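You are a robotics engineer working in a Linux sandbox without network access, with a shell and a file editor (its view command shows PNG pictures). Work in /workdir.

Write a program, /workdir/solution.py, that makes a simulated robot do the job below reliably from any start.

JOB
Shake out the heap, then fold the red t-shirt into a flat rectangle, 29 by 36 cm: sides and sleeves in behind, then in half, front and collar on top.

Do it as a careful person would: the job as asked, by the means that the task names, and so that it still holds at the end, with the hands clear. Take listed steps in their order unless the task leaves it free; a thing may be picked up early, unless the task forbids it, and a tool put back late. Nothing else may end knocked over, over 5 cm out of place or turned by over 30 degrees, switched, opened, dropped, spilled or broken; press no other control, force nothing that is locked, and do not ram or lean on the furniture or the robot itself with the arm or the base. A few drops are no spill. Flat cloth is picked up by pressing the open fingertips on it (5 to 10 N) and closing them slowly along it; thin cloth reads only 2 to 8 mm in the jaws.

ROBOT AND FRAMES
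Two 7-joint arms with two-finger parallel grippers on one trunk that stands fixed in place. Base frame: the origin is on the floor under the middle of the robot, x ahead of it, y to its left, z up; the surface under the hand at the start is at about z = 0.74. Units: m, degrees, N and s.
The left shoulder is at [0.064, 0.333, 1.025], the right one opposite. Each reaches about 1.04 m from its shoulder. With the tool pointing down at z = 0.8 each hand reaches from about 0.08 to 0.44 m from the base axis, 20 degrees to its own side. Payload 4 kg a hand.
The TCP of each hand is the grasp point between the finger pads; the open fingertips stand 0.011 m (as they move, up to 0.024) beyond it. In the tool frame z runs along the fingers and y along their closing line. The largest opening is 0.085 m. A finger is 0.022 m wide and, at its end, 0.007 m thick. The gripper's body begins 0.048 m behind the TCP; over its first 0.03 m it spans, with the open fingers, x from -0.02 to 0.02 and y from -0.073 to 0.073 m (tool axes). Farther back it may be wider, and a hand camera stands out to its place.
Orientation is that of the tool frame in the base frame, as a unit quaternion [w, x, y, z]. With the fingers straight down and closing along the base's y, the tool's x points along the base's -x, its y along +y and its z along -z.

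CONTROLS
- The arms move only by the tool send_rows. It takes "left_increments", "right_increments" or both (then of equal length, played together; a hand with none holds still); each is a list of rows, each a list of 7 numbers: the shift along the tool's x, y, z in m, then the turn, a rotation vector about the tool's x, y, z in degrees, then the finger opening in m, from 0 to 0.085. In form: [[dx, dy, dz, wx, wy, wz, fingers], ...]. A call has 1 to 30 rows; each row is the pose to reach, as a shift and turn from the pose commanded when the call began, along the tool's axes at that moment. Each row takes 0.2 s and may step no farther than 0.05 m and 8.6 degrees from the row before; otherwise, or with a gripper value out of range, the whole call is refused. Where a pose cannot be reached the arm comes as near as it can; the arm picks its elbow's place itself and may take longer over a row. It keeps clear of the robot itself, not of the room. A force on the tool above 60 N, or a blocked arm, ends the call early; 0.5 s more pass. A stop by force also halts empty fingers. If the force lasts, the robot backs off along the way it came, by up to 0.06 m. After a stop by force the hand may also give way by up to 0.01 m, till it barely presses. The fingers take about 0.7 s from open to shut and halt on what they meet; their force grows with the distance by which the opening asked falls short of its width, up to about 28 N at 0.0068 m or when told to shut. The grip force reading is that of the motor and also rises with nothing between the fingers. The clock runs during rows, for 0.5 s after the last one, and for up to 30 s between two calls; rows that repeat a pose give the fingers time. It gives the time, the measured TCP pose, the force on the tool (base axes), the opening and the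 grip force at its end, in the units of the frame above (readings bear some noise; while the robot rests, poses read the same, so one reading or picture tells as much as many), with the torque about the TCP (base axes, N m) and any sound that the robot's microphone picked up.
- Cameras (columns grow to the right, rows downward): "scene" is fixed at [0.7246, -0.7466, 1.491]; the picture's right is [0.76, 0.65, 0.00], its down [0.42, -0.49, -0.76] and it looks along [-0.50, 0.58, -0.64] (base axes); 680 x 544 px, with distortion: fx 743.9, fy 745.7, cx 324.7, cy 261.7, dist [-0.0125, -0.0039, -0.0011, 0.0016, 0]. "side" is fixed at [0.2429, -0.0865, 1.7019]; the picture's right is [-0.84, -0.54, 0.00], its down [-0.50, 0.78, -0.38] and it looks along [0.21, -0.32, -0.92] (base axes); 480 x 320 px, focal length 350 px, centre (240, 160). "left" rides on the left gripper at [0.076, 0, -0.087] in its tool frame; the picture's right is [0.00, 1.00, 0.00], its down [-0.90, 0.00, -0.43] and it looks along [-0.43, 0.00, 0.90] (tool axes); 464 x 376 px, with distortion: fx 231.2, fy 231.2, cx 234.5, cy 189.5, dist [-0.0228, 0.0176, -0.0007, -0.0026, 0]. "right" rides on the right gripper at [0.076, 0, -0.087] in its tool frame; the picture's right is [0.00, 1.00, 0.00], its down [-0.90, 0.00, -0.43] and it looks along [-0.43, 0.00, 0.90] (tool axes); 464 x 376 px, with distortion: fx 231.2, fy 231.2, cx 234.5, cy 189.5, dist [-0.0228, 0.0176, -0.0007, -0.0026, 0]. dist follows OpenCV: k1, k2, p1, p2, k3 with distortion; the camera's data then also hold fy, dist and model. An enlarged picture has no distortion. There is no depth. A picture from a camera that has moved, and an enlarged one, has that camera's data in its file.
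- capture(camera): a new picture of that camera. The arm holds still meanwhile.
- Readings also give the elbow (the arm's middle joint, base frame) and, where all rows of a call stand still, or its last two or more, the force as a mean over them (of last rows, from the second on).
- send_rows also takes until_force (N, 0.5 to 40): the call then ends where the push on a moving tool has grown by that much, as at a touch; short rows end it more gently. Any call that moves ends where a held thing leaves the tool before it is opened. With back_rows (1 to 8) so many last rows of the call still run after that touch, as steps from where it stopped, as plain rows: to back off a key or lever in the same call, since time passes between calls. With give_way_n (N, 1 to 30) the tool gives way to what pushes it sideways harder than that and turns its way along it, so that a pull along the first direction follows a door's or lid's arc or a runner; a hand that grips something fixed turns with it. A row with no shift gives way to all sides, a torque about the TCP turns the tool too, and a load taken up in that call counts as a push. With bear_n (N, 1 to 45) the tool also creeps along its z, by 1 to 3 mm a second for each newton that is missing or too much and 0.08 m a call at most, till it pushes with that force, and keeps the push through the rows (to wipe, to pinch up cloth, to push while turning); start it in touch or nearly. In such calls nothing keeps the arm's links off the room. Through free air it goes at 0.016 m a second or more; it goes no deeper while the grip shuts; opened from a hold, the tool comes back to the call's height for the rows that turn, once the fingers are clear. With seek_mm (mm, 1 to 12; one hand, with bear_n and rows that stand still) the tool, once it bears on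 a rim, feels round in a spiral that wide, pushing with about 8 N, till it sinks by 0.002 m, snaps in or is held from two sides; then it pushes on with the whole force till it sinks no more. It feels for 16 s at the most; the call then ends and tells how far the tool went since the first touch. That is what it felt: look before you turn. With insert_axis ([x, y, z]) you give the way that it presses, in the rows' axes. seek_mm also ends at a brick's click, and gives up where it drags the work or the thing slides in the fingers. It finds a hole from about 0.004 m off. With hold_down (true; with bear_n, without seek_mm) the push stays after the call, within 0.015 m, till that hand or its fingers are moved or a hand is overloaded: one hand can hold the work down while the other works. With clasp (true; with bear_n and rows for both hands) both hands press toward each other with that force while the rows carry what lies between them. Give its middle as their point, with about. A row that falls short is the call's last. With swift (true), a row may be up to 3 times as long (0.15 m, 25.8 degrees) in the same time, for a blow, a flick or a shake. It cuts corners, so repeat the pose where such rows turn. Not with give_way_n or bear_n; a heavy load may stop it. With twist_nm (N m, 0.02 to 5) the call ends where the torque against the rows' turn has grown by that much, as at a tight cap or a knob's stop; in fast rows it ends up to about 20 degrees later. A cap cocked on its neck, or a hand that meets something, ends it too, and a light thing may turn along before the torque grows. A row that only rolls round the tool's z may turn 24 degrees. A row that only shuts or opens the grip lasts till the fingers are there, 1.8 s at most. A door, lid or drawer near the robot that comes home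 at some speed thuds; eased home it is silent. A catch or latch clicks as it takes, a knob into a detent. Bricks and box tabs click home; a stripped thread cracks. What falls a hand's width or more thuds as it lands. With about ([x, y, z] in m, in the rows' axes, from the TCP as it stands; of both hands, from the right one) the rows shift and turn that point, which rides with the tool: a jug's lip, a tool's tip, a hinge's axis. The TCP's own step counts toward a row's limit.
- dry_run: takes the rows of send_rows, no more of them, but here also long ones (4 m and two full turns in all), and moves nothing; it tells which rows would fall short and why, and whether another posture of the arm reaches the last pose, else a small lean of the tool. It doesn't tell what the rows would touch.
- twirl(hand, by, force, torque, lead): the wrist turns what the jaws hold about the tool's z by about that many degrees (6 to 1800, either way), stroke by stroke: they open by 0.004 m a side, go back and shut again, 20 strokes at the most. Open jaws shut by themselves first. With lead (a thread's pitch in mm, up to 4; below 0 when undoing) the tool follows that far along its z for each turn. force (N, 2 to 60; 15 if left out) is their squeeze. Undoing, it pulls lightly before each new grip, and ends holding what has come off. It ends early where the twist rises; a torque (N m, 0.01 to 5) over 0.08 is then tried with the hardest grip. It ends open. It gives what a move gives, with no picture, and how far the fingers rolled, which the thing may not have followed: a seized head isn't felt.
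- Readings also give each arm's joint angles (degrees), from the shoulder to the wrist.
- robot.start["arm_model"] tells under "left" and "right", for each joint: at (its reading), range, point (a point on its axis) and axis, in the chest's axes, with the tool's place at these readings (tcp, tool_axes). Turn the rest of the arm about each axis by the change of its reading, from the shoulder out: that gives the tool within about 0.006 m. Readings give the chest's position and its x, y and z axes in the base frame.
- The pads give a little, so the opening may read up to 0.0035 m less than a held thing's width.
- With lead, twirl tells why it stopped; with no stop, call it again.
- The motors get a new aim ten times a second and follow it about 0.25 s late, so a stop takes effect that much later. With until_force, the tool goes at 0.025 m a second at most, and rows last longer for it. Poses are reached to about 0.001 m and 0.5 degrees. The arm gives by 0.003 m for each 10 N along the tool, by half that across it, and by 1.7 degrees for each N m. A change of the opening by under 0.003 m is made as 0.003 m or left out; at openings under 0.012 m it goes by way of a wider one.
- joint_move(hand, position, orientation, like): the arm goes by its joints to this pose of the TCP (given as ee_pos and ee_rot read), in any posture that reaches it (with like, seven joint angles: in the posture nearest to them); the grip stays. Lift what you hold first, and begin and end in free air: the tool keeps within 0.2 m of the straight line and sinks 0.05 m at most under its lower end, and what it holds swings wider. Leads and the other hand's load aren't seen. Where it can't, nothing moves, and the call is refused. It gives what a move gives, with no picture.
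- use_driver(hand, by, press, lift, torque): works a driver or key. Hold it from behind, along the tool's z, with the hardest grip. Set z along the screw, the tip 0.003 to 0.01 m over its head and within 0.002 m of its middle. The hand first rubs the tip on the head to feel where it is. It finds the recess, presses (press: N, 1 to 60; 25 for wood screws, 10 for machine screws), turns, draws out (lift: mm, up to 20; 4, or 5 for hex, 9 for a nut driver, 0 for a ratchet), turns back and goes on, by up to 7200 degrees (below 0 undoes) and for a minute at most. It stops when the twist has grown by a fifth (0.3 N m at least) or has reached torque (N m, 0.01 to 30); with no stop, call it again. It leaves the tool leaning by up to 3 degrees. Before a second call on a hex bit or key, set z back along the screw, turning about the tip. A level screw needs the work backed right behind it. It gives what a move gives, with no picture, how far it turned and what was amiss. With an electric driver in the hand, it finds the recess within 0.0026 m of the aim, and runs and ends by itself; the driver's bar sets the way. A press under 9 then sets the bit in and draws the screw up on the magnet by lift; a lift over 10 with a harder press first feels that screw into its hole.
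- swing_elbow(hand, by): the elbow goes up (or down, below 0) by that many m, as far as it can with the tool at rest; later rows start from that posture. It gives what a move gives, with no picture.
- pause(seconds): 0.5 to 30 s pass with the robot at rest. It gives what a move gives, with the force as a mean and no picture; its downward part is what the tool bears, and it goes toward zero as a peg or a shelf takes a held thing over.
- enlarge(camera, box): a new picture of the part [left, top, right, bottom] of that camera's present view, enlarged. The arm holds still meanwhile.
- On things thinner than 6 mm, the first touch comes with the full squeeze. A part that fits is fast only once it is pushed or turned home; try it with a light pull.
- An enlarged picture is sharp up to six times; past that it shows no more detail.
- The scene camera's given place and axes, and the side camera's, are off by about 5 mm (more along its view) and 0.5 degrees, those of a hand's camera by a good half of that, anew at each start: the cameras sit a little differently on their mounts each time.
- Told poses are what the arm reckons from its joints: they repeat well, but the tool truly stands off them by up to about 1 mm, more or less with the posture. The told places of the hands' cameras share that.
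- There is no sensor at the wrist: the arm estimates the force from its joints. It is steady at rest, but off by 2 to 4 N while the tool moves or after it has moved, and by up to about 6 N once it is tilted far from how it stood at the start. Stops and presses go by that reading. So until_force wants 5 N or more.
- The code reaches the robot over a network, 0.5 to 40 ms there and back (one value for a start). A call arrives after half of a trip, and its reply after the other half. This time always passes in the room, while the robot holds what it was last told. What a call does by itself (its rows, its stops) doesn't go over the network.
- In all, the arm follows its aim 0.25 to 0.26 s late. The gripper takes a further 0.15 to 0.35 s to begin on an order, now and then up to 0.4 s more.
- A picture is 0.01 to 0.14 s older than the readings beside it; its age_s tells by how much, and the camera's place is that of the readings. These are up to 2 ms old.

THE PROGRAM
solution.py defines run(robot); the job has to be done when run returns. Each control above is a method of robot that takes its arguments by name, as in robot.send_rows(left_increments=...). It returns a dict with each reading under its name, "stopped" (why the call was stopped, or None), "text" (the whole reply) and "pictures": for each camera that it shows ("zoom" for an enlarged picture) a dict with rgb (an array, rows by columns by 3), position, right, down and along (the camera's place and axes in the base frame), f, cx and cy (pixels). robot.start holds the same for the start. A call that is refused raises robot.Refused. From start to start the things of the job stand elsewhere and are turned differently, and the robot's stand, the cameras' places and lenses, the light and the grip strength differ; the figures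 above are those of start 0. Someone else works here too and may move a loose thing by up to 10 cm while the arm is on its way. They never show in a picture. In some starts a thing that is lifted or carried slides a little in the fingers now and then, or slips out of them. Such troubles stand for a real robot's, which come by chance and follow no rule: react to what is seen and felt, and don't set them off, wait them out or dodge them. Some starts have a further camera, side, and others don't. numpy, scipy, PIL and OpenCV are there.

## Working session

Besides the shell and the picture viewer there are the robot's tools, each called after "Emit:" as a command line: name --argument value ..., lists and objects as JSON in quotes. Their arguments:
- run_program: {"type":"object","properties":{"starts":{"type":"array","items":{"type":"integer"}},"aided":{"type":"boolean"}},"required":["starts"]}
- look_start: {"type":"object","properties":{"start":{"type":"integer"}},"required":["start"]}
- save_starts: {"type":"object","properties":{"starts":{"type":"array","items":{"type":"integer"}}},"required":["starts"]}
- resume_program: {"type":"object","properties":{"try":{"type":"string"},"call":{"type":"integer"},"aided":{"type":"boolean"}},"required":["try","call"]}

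Start 0 reads:
t: 0.0
left_ee_pos: [0.3748, -0.0327, 1.0981]
left_ee_rot: [0.0, 0.0, 1.0, 0.0]
left_force: [0.0, 0.0, 0.0]
left_ft_torque: [0.0, 0.0, 0.0]
left_opening: 0.0851
left_gripper_force: 0.1
left_joint angles: [53.7, 23.1, 7.8, 67.6, -3.1, 89.4, 133.6]
left_elbow: [0.163, 0.1989, 1.411]
right_ee_pos: [0.4501, -0.6025, 1.1036]
right_ee_rot: [0.0, 0.0, 1.0, 0.0]
right_force: [0.0, 0.0, 0.0]
right_ft_torque: [0.0, 0.0, 0.0]
right_opening: 0.0851
right_gripper_force: 0.1
right_joint angles: [-17.3, 23.5, 29.5, 68.3, -11.3, 90.9, -135.4]
right_elbow: [0.222, -0.3872, 1.409]
chest position: [0.0001, 0.0, 1.0248]
chest axes: [[1.0, 0.0004, 0.0], [-0.0004, 1.0, 0.0], [0.0, 0.0, 1.0]]
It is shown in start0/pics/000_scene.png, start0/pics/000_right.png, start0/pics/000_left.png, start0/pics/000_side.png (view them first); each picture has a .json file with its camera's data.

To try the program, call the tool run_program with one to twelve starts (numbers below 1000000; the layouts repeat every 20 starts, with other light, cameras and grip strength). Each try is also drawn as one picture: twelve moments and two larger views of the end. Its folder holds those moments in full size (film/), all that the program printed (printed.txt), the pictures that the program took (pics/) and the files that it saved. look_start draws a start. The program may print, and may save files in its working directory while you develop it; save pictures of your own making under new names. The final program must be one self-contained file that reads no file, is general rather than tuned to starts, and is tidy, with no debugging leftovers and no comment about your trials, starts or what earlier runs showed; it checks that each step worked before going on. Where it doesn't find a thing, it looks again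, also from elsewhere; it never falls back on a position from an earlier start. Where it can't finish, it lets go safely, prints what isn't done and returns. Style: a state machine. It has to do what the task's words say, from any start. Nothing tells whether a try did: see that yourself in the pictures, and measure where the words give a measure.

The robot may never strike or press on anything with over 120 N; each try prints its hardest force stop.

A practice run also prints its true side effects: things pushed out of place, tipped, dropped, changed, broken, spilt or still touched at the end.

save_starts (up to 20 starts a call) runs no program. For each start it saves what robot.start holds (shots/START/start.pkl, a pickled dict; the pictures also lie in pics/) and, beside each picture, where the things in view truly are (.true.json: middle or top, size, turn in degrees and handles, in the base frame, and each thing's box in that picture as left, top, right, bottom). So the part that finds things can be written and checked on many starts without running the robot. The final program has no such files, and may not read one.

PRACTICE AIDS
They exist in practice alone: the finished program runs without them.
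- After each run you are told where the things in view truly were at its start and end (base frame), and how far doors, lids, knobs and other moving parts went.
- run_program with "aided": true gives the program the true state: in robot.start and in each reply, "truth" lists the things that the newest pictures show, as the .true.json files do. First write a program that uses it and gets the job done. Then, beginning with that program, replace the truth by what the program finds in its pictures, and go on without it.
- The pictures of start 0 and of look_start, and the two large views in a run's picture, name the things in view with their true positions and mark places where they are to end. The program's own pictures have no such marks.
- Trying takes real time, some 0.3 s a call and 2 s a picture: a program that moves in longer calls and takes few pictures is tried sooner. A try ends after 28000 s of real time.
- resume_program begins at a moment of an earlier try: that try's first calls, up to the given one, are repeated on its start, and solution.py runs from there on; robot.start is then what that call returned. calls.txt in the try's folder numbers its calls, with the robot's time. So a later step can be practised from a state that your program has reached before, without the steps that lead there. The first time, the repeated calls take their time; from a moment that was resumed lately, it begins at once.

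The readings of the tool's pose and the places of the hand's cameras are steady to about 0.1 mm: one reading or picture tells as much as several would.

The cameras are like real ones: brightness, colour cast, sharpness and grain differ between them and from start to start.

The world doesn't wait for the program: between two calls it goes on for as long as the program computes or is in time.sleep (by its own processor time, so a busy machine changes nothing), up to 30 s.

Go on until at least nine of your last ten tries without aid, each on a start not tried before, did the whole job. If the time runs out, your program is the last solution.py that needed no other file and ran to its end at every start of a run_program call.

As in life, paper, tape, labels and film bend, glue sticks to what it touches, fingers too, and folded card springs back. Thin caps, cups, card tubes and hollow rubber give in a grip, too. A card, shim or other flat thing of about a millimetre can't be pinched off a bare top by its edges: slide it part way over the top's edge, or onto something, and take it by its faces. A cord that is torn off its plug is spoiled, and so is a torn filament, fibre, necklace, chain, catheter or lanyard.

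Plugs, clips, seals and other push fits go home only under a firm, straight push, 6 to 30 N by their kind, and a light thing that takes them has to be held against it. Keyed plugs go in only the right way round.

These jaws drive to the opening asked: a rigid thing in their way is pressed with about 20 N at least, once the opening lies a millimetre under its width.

```bash
cd /workdir; ls -laR . | head -50; nproc; free -g; python3 -c "import sys; print(sys.version)"; pip list 2>/dev/null | head -50
```

```text
.:
total 16
drwxr-xr-x  4 agent agent 4096 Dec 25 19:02 .
drwxr-xr-x 22 root  root  4096 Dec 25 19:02 ..
drwxr-xr-x  2 agent agent 4096 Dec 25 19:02 pics
drwxr-xr-x  3 agent agent 4096 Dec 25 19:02 start0

./pics:
total 8
drwxr-xr-x 2 agent agent 4096 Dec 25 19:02 .
drwxr-xr-x 4 agent agent 4096 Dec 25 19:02 ..

./start0:
total 12
drwxr-xr-x 3 agent agent 4096 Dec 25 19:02 .
drwxr-xr-x 4 agent agent 4096 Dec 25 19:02 ..
drwxr-xr-x 2 agent agent 4096 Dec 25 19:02 pics

./start0/pics:
total 1068
drwxr-xr-x 2 agent agent   4096 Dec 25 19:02 .
drwxr-xr-x 3 agent agent   4096 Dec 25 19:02 ..
-rw-r--r-- 1 agent agent    273 Jan  1  1970 000_left.json
-rw-r--r-- 1 agent agent 208433 Jan  1  1970 000_left.png
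-rw-r--r-- 1 agent agent    270 Jan  1  1970 000_right.json
-rw-r--r-- 1 agent agent 230032 Jan  1  1970 000_right.png
-rw-r--r-- 1 agent agent    277 Jan  1  1970 000_scene.json
-rw-r--r-- 1 agent agent 389543 Jan  1  1970 000_scene.png
-rw-r--r-- 1 agent agent    198 Jan  1  1970 000_side.json
-rw-r--r-- 1 agent agent 231359 Jan  1  1970 000_side.png
2
               total        used        free      shared  buff/cache   available
Mem:               3           0           3           0           0           3
Swap:              0           0           0
3.13.15 (main, Aug  5 2026, 12:25:43) [GCC 15.3.0]
```

View /workdir/start0/pics/000_scene.png

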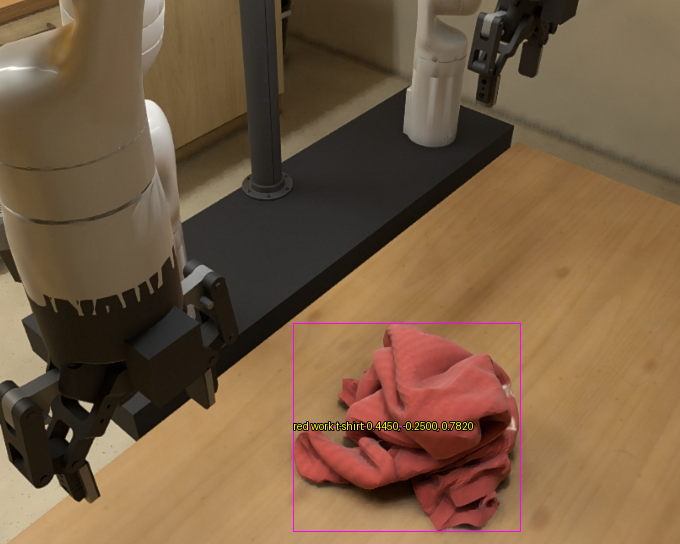

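View /workdir/start0/pics/000_right.png

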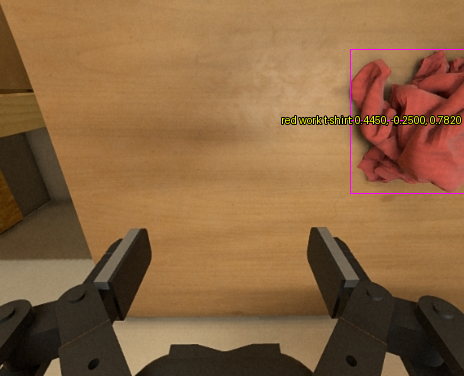

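View /workdir/start0/pics/000_left.png

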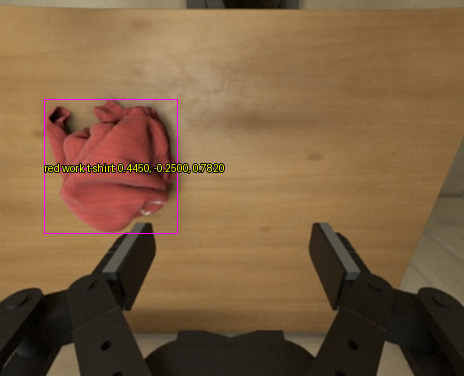

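View /workdir/start0/pics/000_side.png

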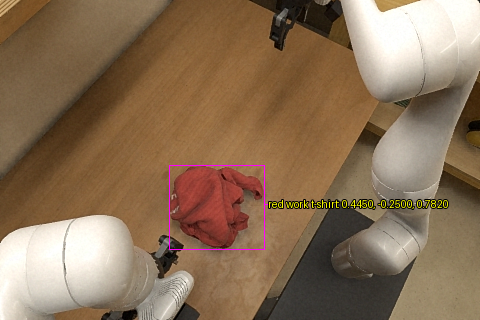

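Emit:
save_starts --starts '[0,1,2,3,4,5,6,7,8,9,10,11,12,13,14,15,16,17,18,19]'

```text
shots/0: start.pkl, pics/000_scene.true.json, pics/000_right.true.json, pics/000_left.true.json, pics/000_side.true.json
shots/1: start.pkl, pics/000_scene.true.json, pics/000_right.true.json, pics/000_left.true.json, pics/000_side.true.json
shots/2: start.pkl, pics/000_scene.true.json, pics/000_right.true.json, pics/000_left.true.json, pics/000_side.true.json
shots/3: start.pkl, pics/000_scene.true.json, pics/000_right.true.json, pics/000_left.true.json, pics/000_side.true.json
shots/4: start.pkl, pics/000_scene.true.json, pics/000_right.true.json, pics/000_left.true.json, pics/000_side.true.json
shots/5: start.pkl, pics/000_scene.true.json, pics/000_right.true.json, pics/000_left.true.json, pics/000_side.true.json
shots/6: start.pkl, pics/000_scene.true.json, pics/000_right.true.json, pics/000_left.true.json, pics/000_side.true.json
shots/7: start.pkl, pics/000_scene.true.json, pics/000_right.true.json, pics/000_left.true.json, pics/000_side.true.json
shots/8: start.pkl, pics/000_scene.true.json, pics/000_right.true.json, pics/000_left.true.json, pics/000_side.true.json
shots/9: start.pkl, pics/000_scene.true.json, pics/000_right.true.json, pics/000_left.true.json, pics/000_side.true.json
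shots/10: start.pkl, pics/000_scene.true.json, pics/000_right.true.json, pics/000_left.true.json, pics/000_side.true.json
shots/11: start.pkl, pics/000_scene.true.json, pics/000_right.true.json, pics/000_left.true.json, pics/000_side.true.json
shots/12: start.pkl, pics/000_scene.true.json, pics/000_right.true.json, pics/000_left.true.json, pics/000_side.true.json
shots/13: start.pkl, pics/000_scene.true.json, pics/000_right.true.json, pics/000_left.true.json, pics/000_side.true.json
shots/14: start.pkl, pics/000_scene.true.json, pics/000_right.true.json, pics/000_left.true.json, pics/000_side.true.json
shots/15: start.pkl, pics/000_scene.true.json, pics/000_right.true.json, pics/000_left.true.json, pics/000_side.true.json
shots/16: start.pkl, pics/000_scene.true.json, pics/000_right.true.json, pics/000_left.true.json, pics/000_side.true.json
shots/17: start.pkl, pics/000_scene.true.json, pics/000_right.true.json, pics/000_left.true.json, pics/000_side.true.json
shots/18: start.pkl, pics/000_scene.true.json, pics/000_right.true.json, pics/000_left.true.json, pics/000_side.true.json
shots/19: start.pkl, pics/000_scene.true.json, pics/000_right.true.json, pics/000_left.true.json, pics/000_side.true.json
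```

```bash
cd /workdir; cat start0/pics/*.json; python3 -c "
import numpy, scipy, PIL, cv2; print(numpy.__version__, scipy.__version__, PIL.__version__, cv2.__version__)"; python3 -c "
import pkgutil; print([m.name for m in pkgutil.iter_modules() if 'site-packages' in str(m.module_finder)])"; which gcc g++ cc clang rustc
```

```text
{"position": [0.2983, -0.0333, 1.185], "right": [-0.0, 1.0, 0.0003], "down": [0.9021, -0.0002, 0.4315], "along": [0.4315, 0.0004, -0.9021], "f": 231.2, "cx": 234.5, "cy": 189.5, "fy": 231.2, "dist": [-0.0228, 0.0176, -0.0007, -0.0026, 0], "model": "radial", "age_s": 0.095}{"position": [0.3743, -0.603, 1.1896], "right": [-0.0001, 1.0, 0.0003], "down": [0.9023, 0.0, 0.431], "along": [0.431, 0.0003, -0.9023], "f": 231.2, "cx": 234.5, "cy": 189.5, "fy": 231.2, "dist": [-0.0228, 0.0176, -0.0007, -0.0026, 0], "model": "radial", "age_s": 0.113}{"position": [0.7246, -0.7466, 1.491], "right": [0.7567, 0.6538, 0.0], "down": [0.4216, -0.4879, -0.7643], "along": [-0.4997, 0.5783, -0.6449], "f": 743.9, "cx": 324.7, "cy": 261.7, "fy": 745.7, "dist": [-0.0125, -0.0039, -0.0011, 0.0016, 0], "model": "radial", "age_s": 0.109}{"position": [0.2429, -0.0865, 1.7019], "right": [-0.8387, -0.5445, 0.0], "down": [-0.5033, 0.7753, -0.3815], "along": [0.2077, -0.32, -0.9244], "f": 350.2, "cx": 240.0, "cy": 160.0, "age_s": 0.089}2.3.5 1.16.1 12.3.0 4.12.0
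['OpenGL', 'PIL', 'absl', 'etils', 'fsspec', 'glfw', 'importlib_resources', 'mujoco', 'numpy', 'scipy', 'typing_extensions', 'zipp']which: no gcc in (/usr/local/sbin:/usr/local/bin:/usr/sbin:/usr/bin:/sbin:/bin)
which: no g++ in (/usr/local/sbin:/usr/local/bin:/usr/sbin:/usr/bin:/sbin:/bin)
which: no cc in (/usr/local/sbin:/usr/local/bin:/usr/sbin:/usr/bin:/sbin:/bin)
which: no clang in (/usr/local/sbin:/usr/local/bin:/usr/sbin:/usr/bin:/sbin:/bin)
which: no rustc in (/usr/local/sbin:/usr/local/bin:/usr/sbin:/usr/bin:/sbin:/bin)
```

```bash
cd /workdir; cat shots/0/pics/000_scene.true.json; echo; cat > /tmp/a.py <<'E'
import pickle, numpy as np, json, cv2
s=pickle.load(open('shots/0/start.pkl','rb'))
for k,v in s.items():
    if k=='pictures':
        for c,p in v.items(): print(c,{a:(b if a!='rgb' else b.shape) for a,b in p.items()})
    else: print(k,':',v)
for i in range(20):
    s=pickle.load(open(f'shots/{i}/start.pkl','rb'))
    t=json.load(open(f'shots/{i}/pics/000_scene.true.json'))
    print(i,list(s['pictures']),s['left_ee_pos'],s['right_ee_pos'],s['chest position'] if 'chest position' in s else '', s['pictures']['scene']['position'],s['pictures']['scene']['f'],s['pictures']['scene']['rgb'].shape,s['pictures']['left']['f'])
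    print('   ',t)
E
python3 /tmp/a.py
```

```text
{"time_s": 0.0, "things": [{"name": "red work t-shirt", "centre": [0.445, -0.25, 0.782], "corners": [[0.34, -0.186, 0.761], [0.374, -0.39, 0.743], [0.567, -0.312, 0.745], [0.509, -0.162, 0.794]], "top_z": 0.871, "own_corners": [[0.333, -0.259, 0.743], [0.462, -0.227, 0.741], [0.352, -0.373, 0.741], [0.373, -0.188, 0.741]], "lies_open": 0.13, "neck": [0.571, -0.281, 0.743], "box": [293, 323, 520, 531]}]}
stopped : None
text : t: 0.0
left_ee_pos: [0.3748, -0.0327, 1.0981]
left_ee_rot: [0.0, 0.0, 1.0, 0.0]
left_force: [0.0, 0.0, 0.0]
left_ft_torque: [0.0, 0.0, 0.0]
left_opening: 0.0851
left_gripper_force: 0.1
left_joint angles: [53.7, 23.1, 7.8, 67.6, -3.1, 89.4, 133.6]
left_elbow: [0.163, 0.1989, 1.411]
right_ee_pos: [0.4501, -0.6025, 1.1036]
right_ee_rot: [0.0, 0.0, 1.0, 0.0]
right_force: [0.0, 0.0, 0.0]
right_ft_torque: [0.0, 0.0, 0.0]
right_opening: 0.0851
right_gripper_force: 0.1
right_joint angles: [-17.3, 23.5, 29.5, 68.3, -11.3, 90.9, -135.4]
right_elbow: [0.222, -0.3872, 1.409]
chest position: [0.0001, 0.0, 1.0248]
chest axes: [[1.0, 0.0004, 0.0], [-0.0004, 1.0, 0.0], [0.0, 0.0, 1.0]]
t : 0.0
left_ee_pos : [0.3748, -0.0327, 1.0981]
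left_ee_rot : [0.0, 0.0, 1.0, 0.0]
left_force : [0.0, 0.0, 0.0]
left_ft_torque : [0.0, 0.0, 0.0]
left_opening : 0.0851
left_gripper_force : 0.1
left_joint angles : [53.7, 23.1, 7.8, 67.6, -3.1, 89.4, 133.6]
left_elbow : [0.163, 0.1989, 1.411]
right_ee_pos : [0.4501, -0.6025, 1.1036]
right_ee_rot : [0.0, 0.0, 1.0, 0.0]
right_force : [0.0, 0.0, 0.0]
right_ft_torque : [0.0, 0.0, 0.0]
right_opening : 0.0851
right_gripper_force : 0.1
right_joint angles : [-17.3, 23.5, 29.5, 68.3, -11.3, 90.9, -135.4]
right_elbow : [0.222, -0.3872, 1.409]
chest position : [0.0001, 0.0, 1.0248]
chest axes : [[1.0, 0.0004, 0.0], [-0.0004, 1.0, 0.0], [0.0, 0.0, 1.0]]
scene {'position': array([ 0.7246, -0.7466,  1.491 ]), 'right': array([0.7567, 0.6538, 0.    ]), 'down': array([ 0.4216, -0.4879, -0.7643]), 'along': array([-0.4997,  0.5783, -0.6449]), 'f': 743.9, 'cx': 324.7, 'cy': 261.7, 'fy': 745.7, 'dist': array([-0.0125, -0.0039, -0.0011,  0.0016,  0.    ]), 'model': 'radial', 'age_s': 0.109, 'rgb': (544, 680, 3)}
right {'position': array([ 0.3743, -0.603 ,  1.1896]), 'right': array([-1.e-04,  1.e+00,  3.e-04]), 'down': array([0.9023, 0.    , 0.431 ]), 'along': array([ 4.310e-01,  3.000e-04, -9.023e-01]), 'f': 231.2, 'cx': 234.5, 'cy': 189.5, 'fy': 231.2, 'dist': array([-0.0228,  0.0176, -0.0007, -0.0026,  0.    ]), 'model': 'radial', 'age_s': 0.113, 'rgb': (376, 464, 3)}
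left {'position': array([ 0.2983, -0.0333,  1.185 ]), 'right': array([-0.e+00,  1.e+00,  3.e-04]), 'down': array([ 9.021e-01, -2.000e-04,  4.315e-01]), 'along': array([ 4.315e-01,  4.000e-04, -9.021e-01]), 'f': 231.2, 'cx': 234.5, 'cy': 189.5, 'fy': 231.2, 'dist': array([-0.0228,  0.0176, -0.0007, -0.0026,  0.    ]), 'model': 'radial', 'age_s': 0.095, 'rgb': (376, 464, 3)}
side {'position': array([ 0.2429, -0.0865,  1.7019]), 'right': array([-0.8387, -0.5445,  0.    ]), 'down': array([-0.5033,  0.7753, -0.3815]), 'along': array([ 0.2077, -0.32  , -0.9244]), 'f': 350.2, 'cx': 240.0, 'cy': 160.0, 'age_s': 0.089, 'rgb': (320, 480, 3)}
arm_model : {'left': {'at': [53.67, 23.14, 7.85, 67.64, -3.06, 89.39, 133.56], 'range': [[-175.0, 175.0], [-126.0, 126.0], [-175.0, 175.0], [2.0, 145.0], [-175.0, 175.0], [-117.0, 117.0], [-175.0, 175.0]], 'point': [[0.06, 0.33, -0.1284], [0.0643, 0.3332, 0.0], [0.1184, 0.2704, 0.1935], [0.1628, 0.1994, 0.3866], [0.3019, 0.044, 0.3841], [0.3748, -0.0328, 0.383], [0.3747, -0.033, 0.2156]], 'axis': [[0.0, 0.0, -1.0], [0.8056, 0.5925, 0.0], [0.2328, -0.3165, 0.9196], [0.7237, 0.688, 0.0536], [0.6894, -0.7243, -0.0102], [0.7244, 0.6894, 0.0002], [0.0005, -0.0002, -1.0]], 'slides': [False, False, False, False, False, False, False], 'tcp': [0.3748, -0.033, 0.0735], 'tool_axes': [[-1.0, -0.0004, -0.0005], [-0.0004, 1.0, -0.0002], [0.0005, -0.0002, -1.0]]}, 'right': {'at': [-17.3, 23.54, 29.53, 68.28, -11.35, 90.94, -135.42], 'range': [[-175.0, 175.0], [-126.0, 126.0], [-175.0, 175.0], [2.0, 145.0], [-175.0, 175.0], [-117.0, 117.0], [-175.0, 175.0]], 'point': [[0.06, -0.33, -0.1284], [0.0584, -0.3351, 0.0], [0.1367, -0.3662, 0.1929], [0.2214, -0.3868, 0.3845], [0.3743, -0.5286, 0.3866], [0.4499, -0.6028, 0.3884], [0.45, -0.6026, 0.2209]], 'axis': [[0.0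, 0.0, 1.0], [0.2975, 0.9547, 0.0], [-0.3814, 0.1188, -0.9168], [0.6902, 0.6963, -0.1969], [-0.7124, 0.7016, -0.0163], [0.7016, 0.7125, -0.0001], [0.0001, 0.0001, 1.0]], 'slides': [False, False, False, False, False, False, False], 'tcp': [0.45, -0.6027, 0.0789], 'tool_axes': [[-1.0, -0.0003, 0.0001], [-0.0003, 1.0, -0.0001], [-0.0001, -0.0001, -1.0]]}}
0 ['scene', 'right', 'left', 'side'] [0.3748, -0.0327, 1.0981] [0.4501, -0.6025, 1.1036] [0.0001, 0.0, 1.0248] [ 0.7246 -0.7466  1.491 ] 743.9 (544, 680, 3) 231.2
    {'time_s': 0.0, 'things': [{'name': 'red work t-shirt', 'centre': [0.445, -0.25, 0.782], 'corners': [[0.34, -0.186, 0.761], [0.374, -0.39, 0.743], [0.567, -0.312, 0.745], [0.509, -0.162, 0.794]], 'top_z': 0.871, 'own_corners': [[0.333, -0.259, 0.743], [0.462, -0.227, 0.741], [0.352, -0.373, 0.741], [0.373, -0.188, 0.741]], 'lies_open': 0.13, 'neck': [0.571, -0.281, 0.743], 'box': [293, 323, 520, 531]}]}
1 ['scene', 'right', 'left', 'side'] [0.5375, 0.0771, 1.0456] [0.4368, -0.4766, 1.1096] [0.0, -0.0001, 1.0248] [ 0.7707 -0.6825  1.4286] 743.9 (544, 680, 3) 231.2
    {'time_s': 0.0, 'things': [{'name': 'red work t-shirt', 'centre': [0.454, -0.166, 0.79], 'corners': [[0.356, -0.069, 0.757], [0.367, -0.277, 0.742], [0.562, -0.211, 0.817], [0.529, -0.09, 0.846]], 'top_z': 0.887, 'own_corners': [[0.363, -0.125, 0.742], [0.395, -0.145, 0.742], [0.36, -0.254, 0.76], [0.372, -0.211, 0.743]], 'lies_open': 0.11, 'neck': [0.511, -0.165, 0.829], 'box': [249, 329, 469, 510]}]}
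2 ['scene', 'right', 'left', 'side'] [0.5399, 0.0578, 1.0653] [0.5433, -0.5335, 1.0263] [-0.0, 0.0, 1.0249] [ 0.3065 -0.8377  1.4844] 743.9 (544, 680, 3) 231.2
    {'time_s': 0.0, 'things': [{'name': 'red work t-shirt', 'centre': [0.445, -0.15, 0.782], 'corners': [[0.34, -0.086, 0.761], [0.373, -0.29, 0.743], [0.567, -0.213, 0.745], [0.509, -0.062, 0.794]], 'top_z': 0.871, 'own_corners': [[0.333, -0.159, 0.743], [0.462, -0.127, 0.741], [0.352, -0.274, 0.741], [0.373, -0.088, 0.741]], 'lies_open': 0.13, 'neck': [0.57, -0.181, 0.743], 'box': [241, 274, 429, 464]}]}
3 ['scene', 'right', 'left', 'side'] [0.3736, 0.043, 1.0528] [0.4181, -0.4485, 1.1068] [0.0002, -0.0, 1.0247] [ 0.7131 -0.661   1.4111] 743.9 (544, 680, 3) 231.2
    {'time_s': 0.0, 'things': [{'name': 'red work t-shirt', 'centre': [0.454, -0.166, 0.79], 'corners': [[0.356, -0.069, 0.757], [0.367, -0.277, 0.742], [0.563, -0.211, 0.817], [0.529, -0.09, 0.846]], 'top_z': 0.887, 'own_corners': [[0.363, -0.124, 0.742], [0.395, -0.145, 0.742], [0.36, -0.253, 0.76], [0.372, -0.211, 0.743]], 'lies_open': 0.11, 'neck': [0.511, -0.164, 0.829], 'box': [296, 335, 532, 522]}]}
4 ['scene', 'right', 'left', 'side'] [0.5407, 0.0537, 1.1048] [0.4771, -0.5814, 1.0451] [-0.0001, -0.0001, 1.0248] [ 0.1684 -0.8597  1.4923] 743.9 (544, 680, 3) 231.2
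    {'time_s': 0.0, 'things': [{'name': 'red work t-shirt', 'centre': [0.465, -0.19, 0.782], 'corners': [[0.343, -0.127, 0.745], [0.401, -0.278, 0.794], [0.57, -0.254, 0.761], [0.537, -0.05, 0.743]], 'top_z': 0.871, 'own_corners': [[0.577, -0.181, 0.743], [0.448, -0.213, 0.741], [0.558, -0.066, 0.741], [0.537, -0.252, 0.741]], 'lies_open': 0.13, 'neck': [0.34, -0.159, 0.743], 'box': [233, 296, 421, 441]}]}
5 ['scene', 'right', 'left', 'side'] [0.3757, -0.0252, 1.1076] [0.4665, -0.4882, 1.0496] [0.0, 0.0001, 1.0248] [-0.2608 -0.7154  1.7229] 743.9 (544, 680, 3) 231.2
    {'time_s': 0.0, 'things': [{'name': 'red work t-shirt', 'centre': [0.456, -0.174, 0.79], 'corners': [[0.347, -0.129, 0.816], [0.38, -0.25, 0.846], [0.554, -0.271, 0.757], [0.543, -0.063, 0.742]], 'top_z': 0.887, 'own_corners': [[0.547, -0.215, 0.742], [0.515, -0.195, 0.742], [0.55, -0.086, 0.76], [0.538, -0.129, 0.743]], 'lies_open': 0.12, 'neck': [0.399, -0.175, 0.829], 'box': [271, 295, 388, 399]}]}
6 ['scene', 'right', 'left', 'side'] [0.5376, 0.0821, 1.0239] [0.5194, -0.4797, 1.0177] [0.0001, 0.0, 1.0248] [0.236  0.2374 1.5875] 743.9 (544, 680, 3) 231.2
    {'time_s': 0.0, 'things': [{'name': 'red work t-shirt', 'centre': [0.445, -0.15, 0.782], 'corners': [[0.34, -0.086, 0.761], [0.374, -0.29, 0.743], [0.567, -0.212, 0.745], [0.509, -0.062, 0.794]], 'top_z': 0.871, 'own_corners': [[0.333, -0.159, 0.743], [0.462, -0.127, 0.741], [0.352, -0.273, 0.741], [0.373, -0.088, 0.741]], 'lies_open': 0.13, 'neck': [0.571, -0.181, 0.743], 'box': [145, 331, 344, 511]}]}
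7 ['scene', 'right', 'left', 'side'] [0.376, -0.0063, 1.1217] [0.4854, -0.4419, 1.0891] [0.0001, -0.0, 1.0247] [ 0.8234 -0.5549  1.4117] 743.9 (544, 680, 3) 231.2
    {'time_s': 0.0, 'things': [{'name': 'red work t-shirt', 'centre': [0.445, -0.15, 0.782], 'corners': [[0.34, -0.086, 0.761], [0.374, -0.29, 0.743], [0.567, -0.212, 0.745], [0.509, -0.062, 0.794]], 'top_z': 0.871, 'own_corners': [[0.333, -0.159, 0.743], [0.462, -0.127, 0.741], [0.352, -0.273, 0.741], [0.373, -0.088, 0.741]], 'lies_open': 0.13, 'neck': [0.571, -0.181, 0.743], 'box': [273, 332, 519, 548]}]}
8 ['scene', 'right', 'left', 'side'] [0.3755, 0.0143, 1.0584] [0.4391, -0.3196, 1.0966] [0.0002, -0.0, 1.0248] [0.5522 0.3994 1.306 ] 743.9 (544, 680, 3) 231.2
    {'time_s': 0.0, 'things': [{'name': 'red work t-shirt', 'centre': [0.445, -0.15, 0.782], 'corners': [[0.34, -0.086, 0.761], [0.374, -0.29, 0.743], [0.567, -0.212, 0.745], [0.509, -0.062, 0.794]], 'top_z': 0.871, 'own_corners': [[0.333, -0.159, 0.743], [0.462, -0.127, 0.741], [0.352, -0.273, 0.741], [0.373, -0.088, 0.741]], 'lies_open': 0.13, 'neck': [0.571, -0.181, 0.743], 'box': [77, 336, 333, 544]}]}
9 ['scene', 'right', 'left', 'side'] [0.5406, 0.0506, 1.103] [0.5381, -0.4185, 1.0154] [0.0001, -0.0001, 1.0248] [0.1994 0.2465 1.569 ] 743.9 (544, 680, 3) 231.2
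    {'time_s': 0.0, 'things': [{'name': 'red work t-shirt', 'centre': [0.445, -0.15, 0.782], 'corners': [[0.34, -0.086, 0.761], [0.374, -0.29, 0.743], [0.567, -0.212, 0.745], [0.509, -0.062, 0.794]], 'top_z': 0.871, 'own_corners': [[0.333, -0.159, 0.743], [0.462, -0.127, 0.741], [0.352, -0.273, 0.741], [0.373, -0.088, 0.741]], 'lies_open': 0.13, 'neck': [0.571, -0.181, 0.743], 'box': [144, 321, 349, 506]}]}
10 ['scene', 'right', 'left', 'side'] [0.3756, -0.0194, 1.0583] [0.4615, -0.5477, 1.0293] [-0.0, -0.0001, 1.0249] [ 0.6903 -0.7542  1.4198] 743.9 (544, 680, 3) 231.2
    {'time_s': 0.0, 'things': [{'name': 'red work t-shirt', 'centre': [0.465, -0.189, 0.782], 'corners': [[0.343, -0.127, 0.745], [0.401, -0.278, 0.794], [0.57, -0.253, 0.761], [0.537, -0.05, 0.743]], 'top_z': 0.871, 'own_corners': [[0.577, -0.18, 0.743], [0.448, -0.212, 0.741], [0.558, -0.066, 0.741], [0.537, -0.252, 0.741]], 'lies_open': 0.13, 'neck': [0.34, -0.158, 0.743], 'box': [326, 296, 534, 490]}]}
11 ['scene', 'right', 'left', 'side'] [0.3743, -0.0333, 0.9928] [0.5065, -0.5893, 1.0423] [0.0, -0.0, 1.0248] [ 0.7517 -0.0784  1.5817] 655.7 (544, 680, 3) 231.2
    {'time_s': 0.0, 'things': [{'name': 'red work t-shirt', 'centre': [0.465, -0.189, 0.782], 'corners': [[0.343, -0.127, 0.745], [0.401, -0.278, 0.794], [0.57, -0.253, 0.761], [0.537, -0.05, 0.743]], 'top_z': 0.871, 'own_corners': [[0.577, -0.18, 0.743], [0.448, -0.212, 0.741], [0.558, -0.066, 0.741], [0.537, -0.252, 0.741]], 'lies_open': 0.13, 'neck': [0.34, -0.158, 0.743], 'box': [326, 292, 472, 421]}]}
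12 ['scene', 'right', 'left', 'side'] [0.4534, 0.076, 1.0601] [0.4467, -0.44, 1.0973] [-0.0, -0.0001, 1.0249] [ 0.7538 -0.0281  1.5729] 694.3 (544, 680, 3) 231.2
    {'time_s': 0.0, 'things': [{'name': 'red work t-shirt', 'centre': [0.445, -0.15, 0.782], 'corners': [[0.34, -0.086, 0.761], [0.373, -0.29, 0.743], [0.567, -0.213, 0.745], [0.509, -0.062, 0.794]], 'top_z': 0.871, 'own_corners': [[0.333, -0.159, 0.743], [0.462, -0.127, 0.741], [0.352, -0.274, 0.741], [0.373, -0.088, 0.741]], 'lies_open': 0.13, 'neck': [0.57, -0.181, 0.743], 'box': [245, 317, 427, 468]}]}
13 ['scene', 'right', 'left', 'side'] [0.3739, 0.0402, 1.0264] [0.5306, -0.5368, 1.0358] [-0.0001, -0.0001, 1.0247] [ 0.8847 -0.7574  1.834 ] 743.9 (544, 680, 3) 231.2
    {'time_s': 0.0, 'things': [{'name': 'red work t-shirt', 'centre': [0.445, -0.15, 0.782], 'corners': [[0.34, -0.086, 0.761], [0.373, -0.29, 0.743], [0.567, -0.213, 0.745], [0.509, -0.062, 0.794]], 'top_z': 0.871, 'own_corners': [[0.333, -0.159, 0.743], [0.462, -0.127, 0.741], [0.352, -0.274, 0.741], [0.373, -0.088, 0.741]], 'lies_open': 0.13, 'neck': [0.57, -0.181, 0.743], 'box': [277, 257, 429, 395]}]}
14 ['scene', 'right', 'left', 'side'] [0.5369, 0.083, 1.0157] [0.4975, -0.3819, 1.0285] [0.0001, 0.0001, 1.0248] [ 0.8487 -0.5345  1.3683] 743.9 (544, 680, 3) 231.2
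    {'time_s': 0.0, 'things': [{'name': 'red work t-shirt', 'centre': [0.445, -0.15, 0.782], 'corners': [[0.34, -0.086, 0.761], [0.373, -0.29, 0.743], [0.567, -0.213, 0.745], [0.509, -0.062, 0.794]], 'top_z': 0.871, 'own_corners': [[0.333, -0.159, 0.743], [0.462, -0.127, 0.741], [0.352, -0.274, 0.741], [0.373, -0.088, 0.741]], 'lies_open': 0.13, 'neck': [0.57, -0.181, 0.743], 'box': [165, 332, 415, 549]}]}
15 ['scene', 'right', 'left', 'side'] [0.5434, 0.0117, 1.0944] [0.4215, -0.4641, 1.1076] [0.0001, 0.0001, 1.0249] [ 0.1341 -0.7686  1.439 ] 743.9 (544, 680, 3) 231.2
    {'time_s': 0.0, 'things': [{'name': 'red work t-shirt', 'centre': [0.456, -0.173, 0.79], 'corners': [[0.347, -0.129, 0.816], [0.381, -0.25, 0.846], [0.555, -0.271, 0.757], [0.543, -0.063, 0.742]], 'top_z': 0.887, 'own_corners': [[0.547, -0.215, 0.742], [0.515, -0.195, 0.742], [0.55, -0.086, 0.76], [0.538, -0.129, 0.743]], 'lies_open': 0.12, 'neck': [0.399, -0.175, 0.829], 'box': [273, 332, 483, 472]}]}
16 ['scene', 'right', 'left', 'side'] [0.5753, 0.0027, 1.0567] [0.403, -0.4804, 1.1139] [-0.0, 0.0001, 1.0248] [ 0.0544 -0.8034  1.3264] 743.9 (544, 680, 3) 231.2
    {'time_s': 0.0, 'things': [{'name': 'red work t-shirt', 'centre': [0.465, -0.19, 0.782], 'corners': [[0.343, -0.127, 0.745], [0.401, -0.278, 0.794], [0.57, -0.254, 0.761], [0.537, -0.05, 0.743]], 'top_z': 0.871, 'own_corners': [[0.577, -0.181, 0.743], [0.448, -0.213, 0.741], [0.558, -0.066, 0.741], [0.537, -0.252, 0.741]], 'lies_open': 0.13, 'neck': [0.34, -0.159, 0.743], 'box': [256, 330, 469, 490]}]}
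17 ['scene', 'right', 'left', 'side'] [0.5404, 0.0563, 1.1016] [0.4167, -0.508, 1.1233] [-0.0, 0.0001, 1.0249] [ 0.7642 -0.4846  1.6127] 650.7 (544, 680, 3) 231.2
    {'time_s': 0.0, 'things': [{'name': 'red work t-shirt', 'centre': [0.465, -0.189, 0.782], 'corners': [[0.343, -0.127, 0.745], [0.401, -0.278, 0.794], [0.57, -0.253, 0.761], [0.537, -0.05, 0.743]], 'top_z': 0.871, 'own_corners': [[0.577, -0.18, 0.743], [0.448, -0.212, 0.741], [0.558, -0.066, 0.741], [0.537, -0.252, 0.741]], 'lies_open': 0.13, 'neck': [0.34, -0.158, 0.743], 'box': [286, 327, 471, 502]}]}
18 ['scene', 'right', 'left', 'side'] [0.5424, 0.0333, 1.1127] [0.4158, -0.4697, 1.0878] [-0.0001, -0.0001, 1.0248] [ 0.8225 -0.6635  1.4276] 743.9 (544, 680, 3) 231.2
    {'time_s': 0.0, 'things': [{'name': 'red work t-shirt', 'centre': [0.465, -0.19, 0.782], 'corners': [[0.343, -0.127, 0.745], [0.401, -0.278, 0.794], [0.57, -0.254, 0.761], [0.537, -0.05, 0.743]], 'top_z': 0.871, 'own_corners': [[0.577, -0.181, 0.743], [0.448, -0.213, 0.741], [0.558, -0.066, 0.741], [0.537, -0.252, 0.741]], 'lies_open': 0.13, 'neck': [0.34, -0.159, 0.743], 'box': [272, 330, 492, 535]}]}
19 ['scene', 'right', 'left', 'side'] [0.3752, 0.0354, 1.1252] [0.4756, -0.4482, 1.1032] [-0.0002, -0.0, 1.0248] [ 0.2207 -0.7775  1.4394] 743.9 (544, 680, 3) 231.2
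    {'time_s': 0.0, 'things': [{'name': 'red work t-shirt', 'centre': [0.456, -0.173, 0.79], 'corners': [[0.347, -0.129, 0.816], [0.381, -0.25, 0.846], [0.555, -0.271, 0.757], [0.543, -0.063, 0.742]], 'top_z': 0.887, 'own_corners': [[0.547, -0.215, 0.742], [0.515, -0.195, 0.742], [0.55, -0.086, 0.76], [0.538, -0.129, 0.743]], 'lies_open': 0.12, 'neck': [0.399, -0.175, 0.829], 'box': [260, 328, 472, 482]}]}
```

```bash
cd /workdir; mkdir -p view; cat > /tmp/a.py <<'E'
import pickle, numpy as np, json, cv2
for cam,w,h,nc in [('scene',400,320,5),('side',400,267,5),('left',400,324,5),('right',400,324,5)]:
    ims=[]
    for i in range(20):
        s=pickle.load(open(f'shots/{i}/start.pkl','rb'))
        im=cv2.resize(s['pictures'][cam]['rgb'][...,::-1],(w,h),interpolation=cv2.INTER_AREA).copy()
        cv2.putText(im,str(i),(5,20),0,0.7,(0,255,255),2)
        ims.append(im)
    cv2.imwrite(f'view/all_{cam}.jpg',np.vstack([np.hstack(ims[r*nc:(r+1)*nc]) for r in range(20//nc)]))
E
python3 /tmp/a.py
```

```text
(no output)
```

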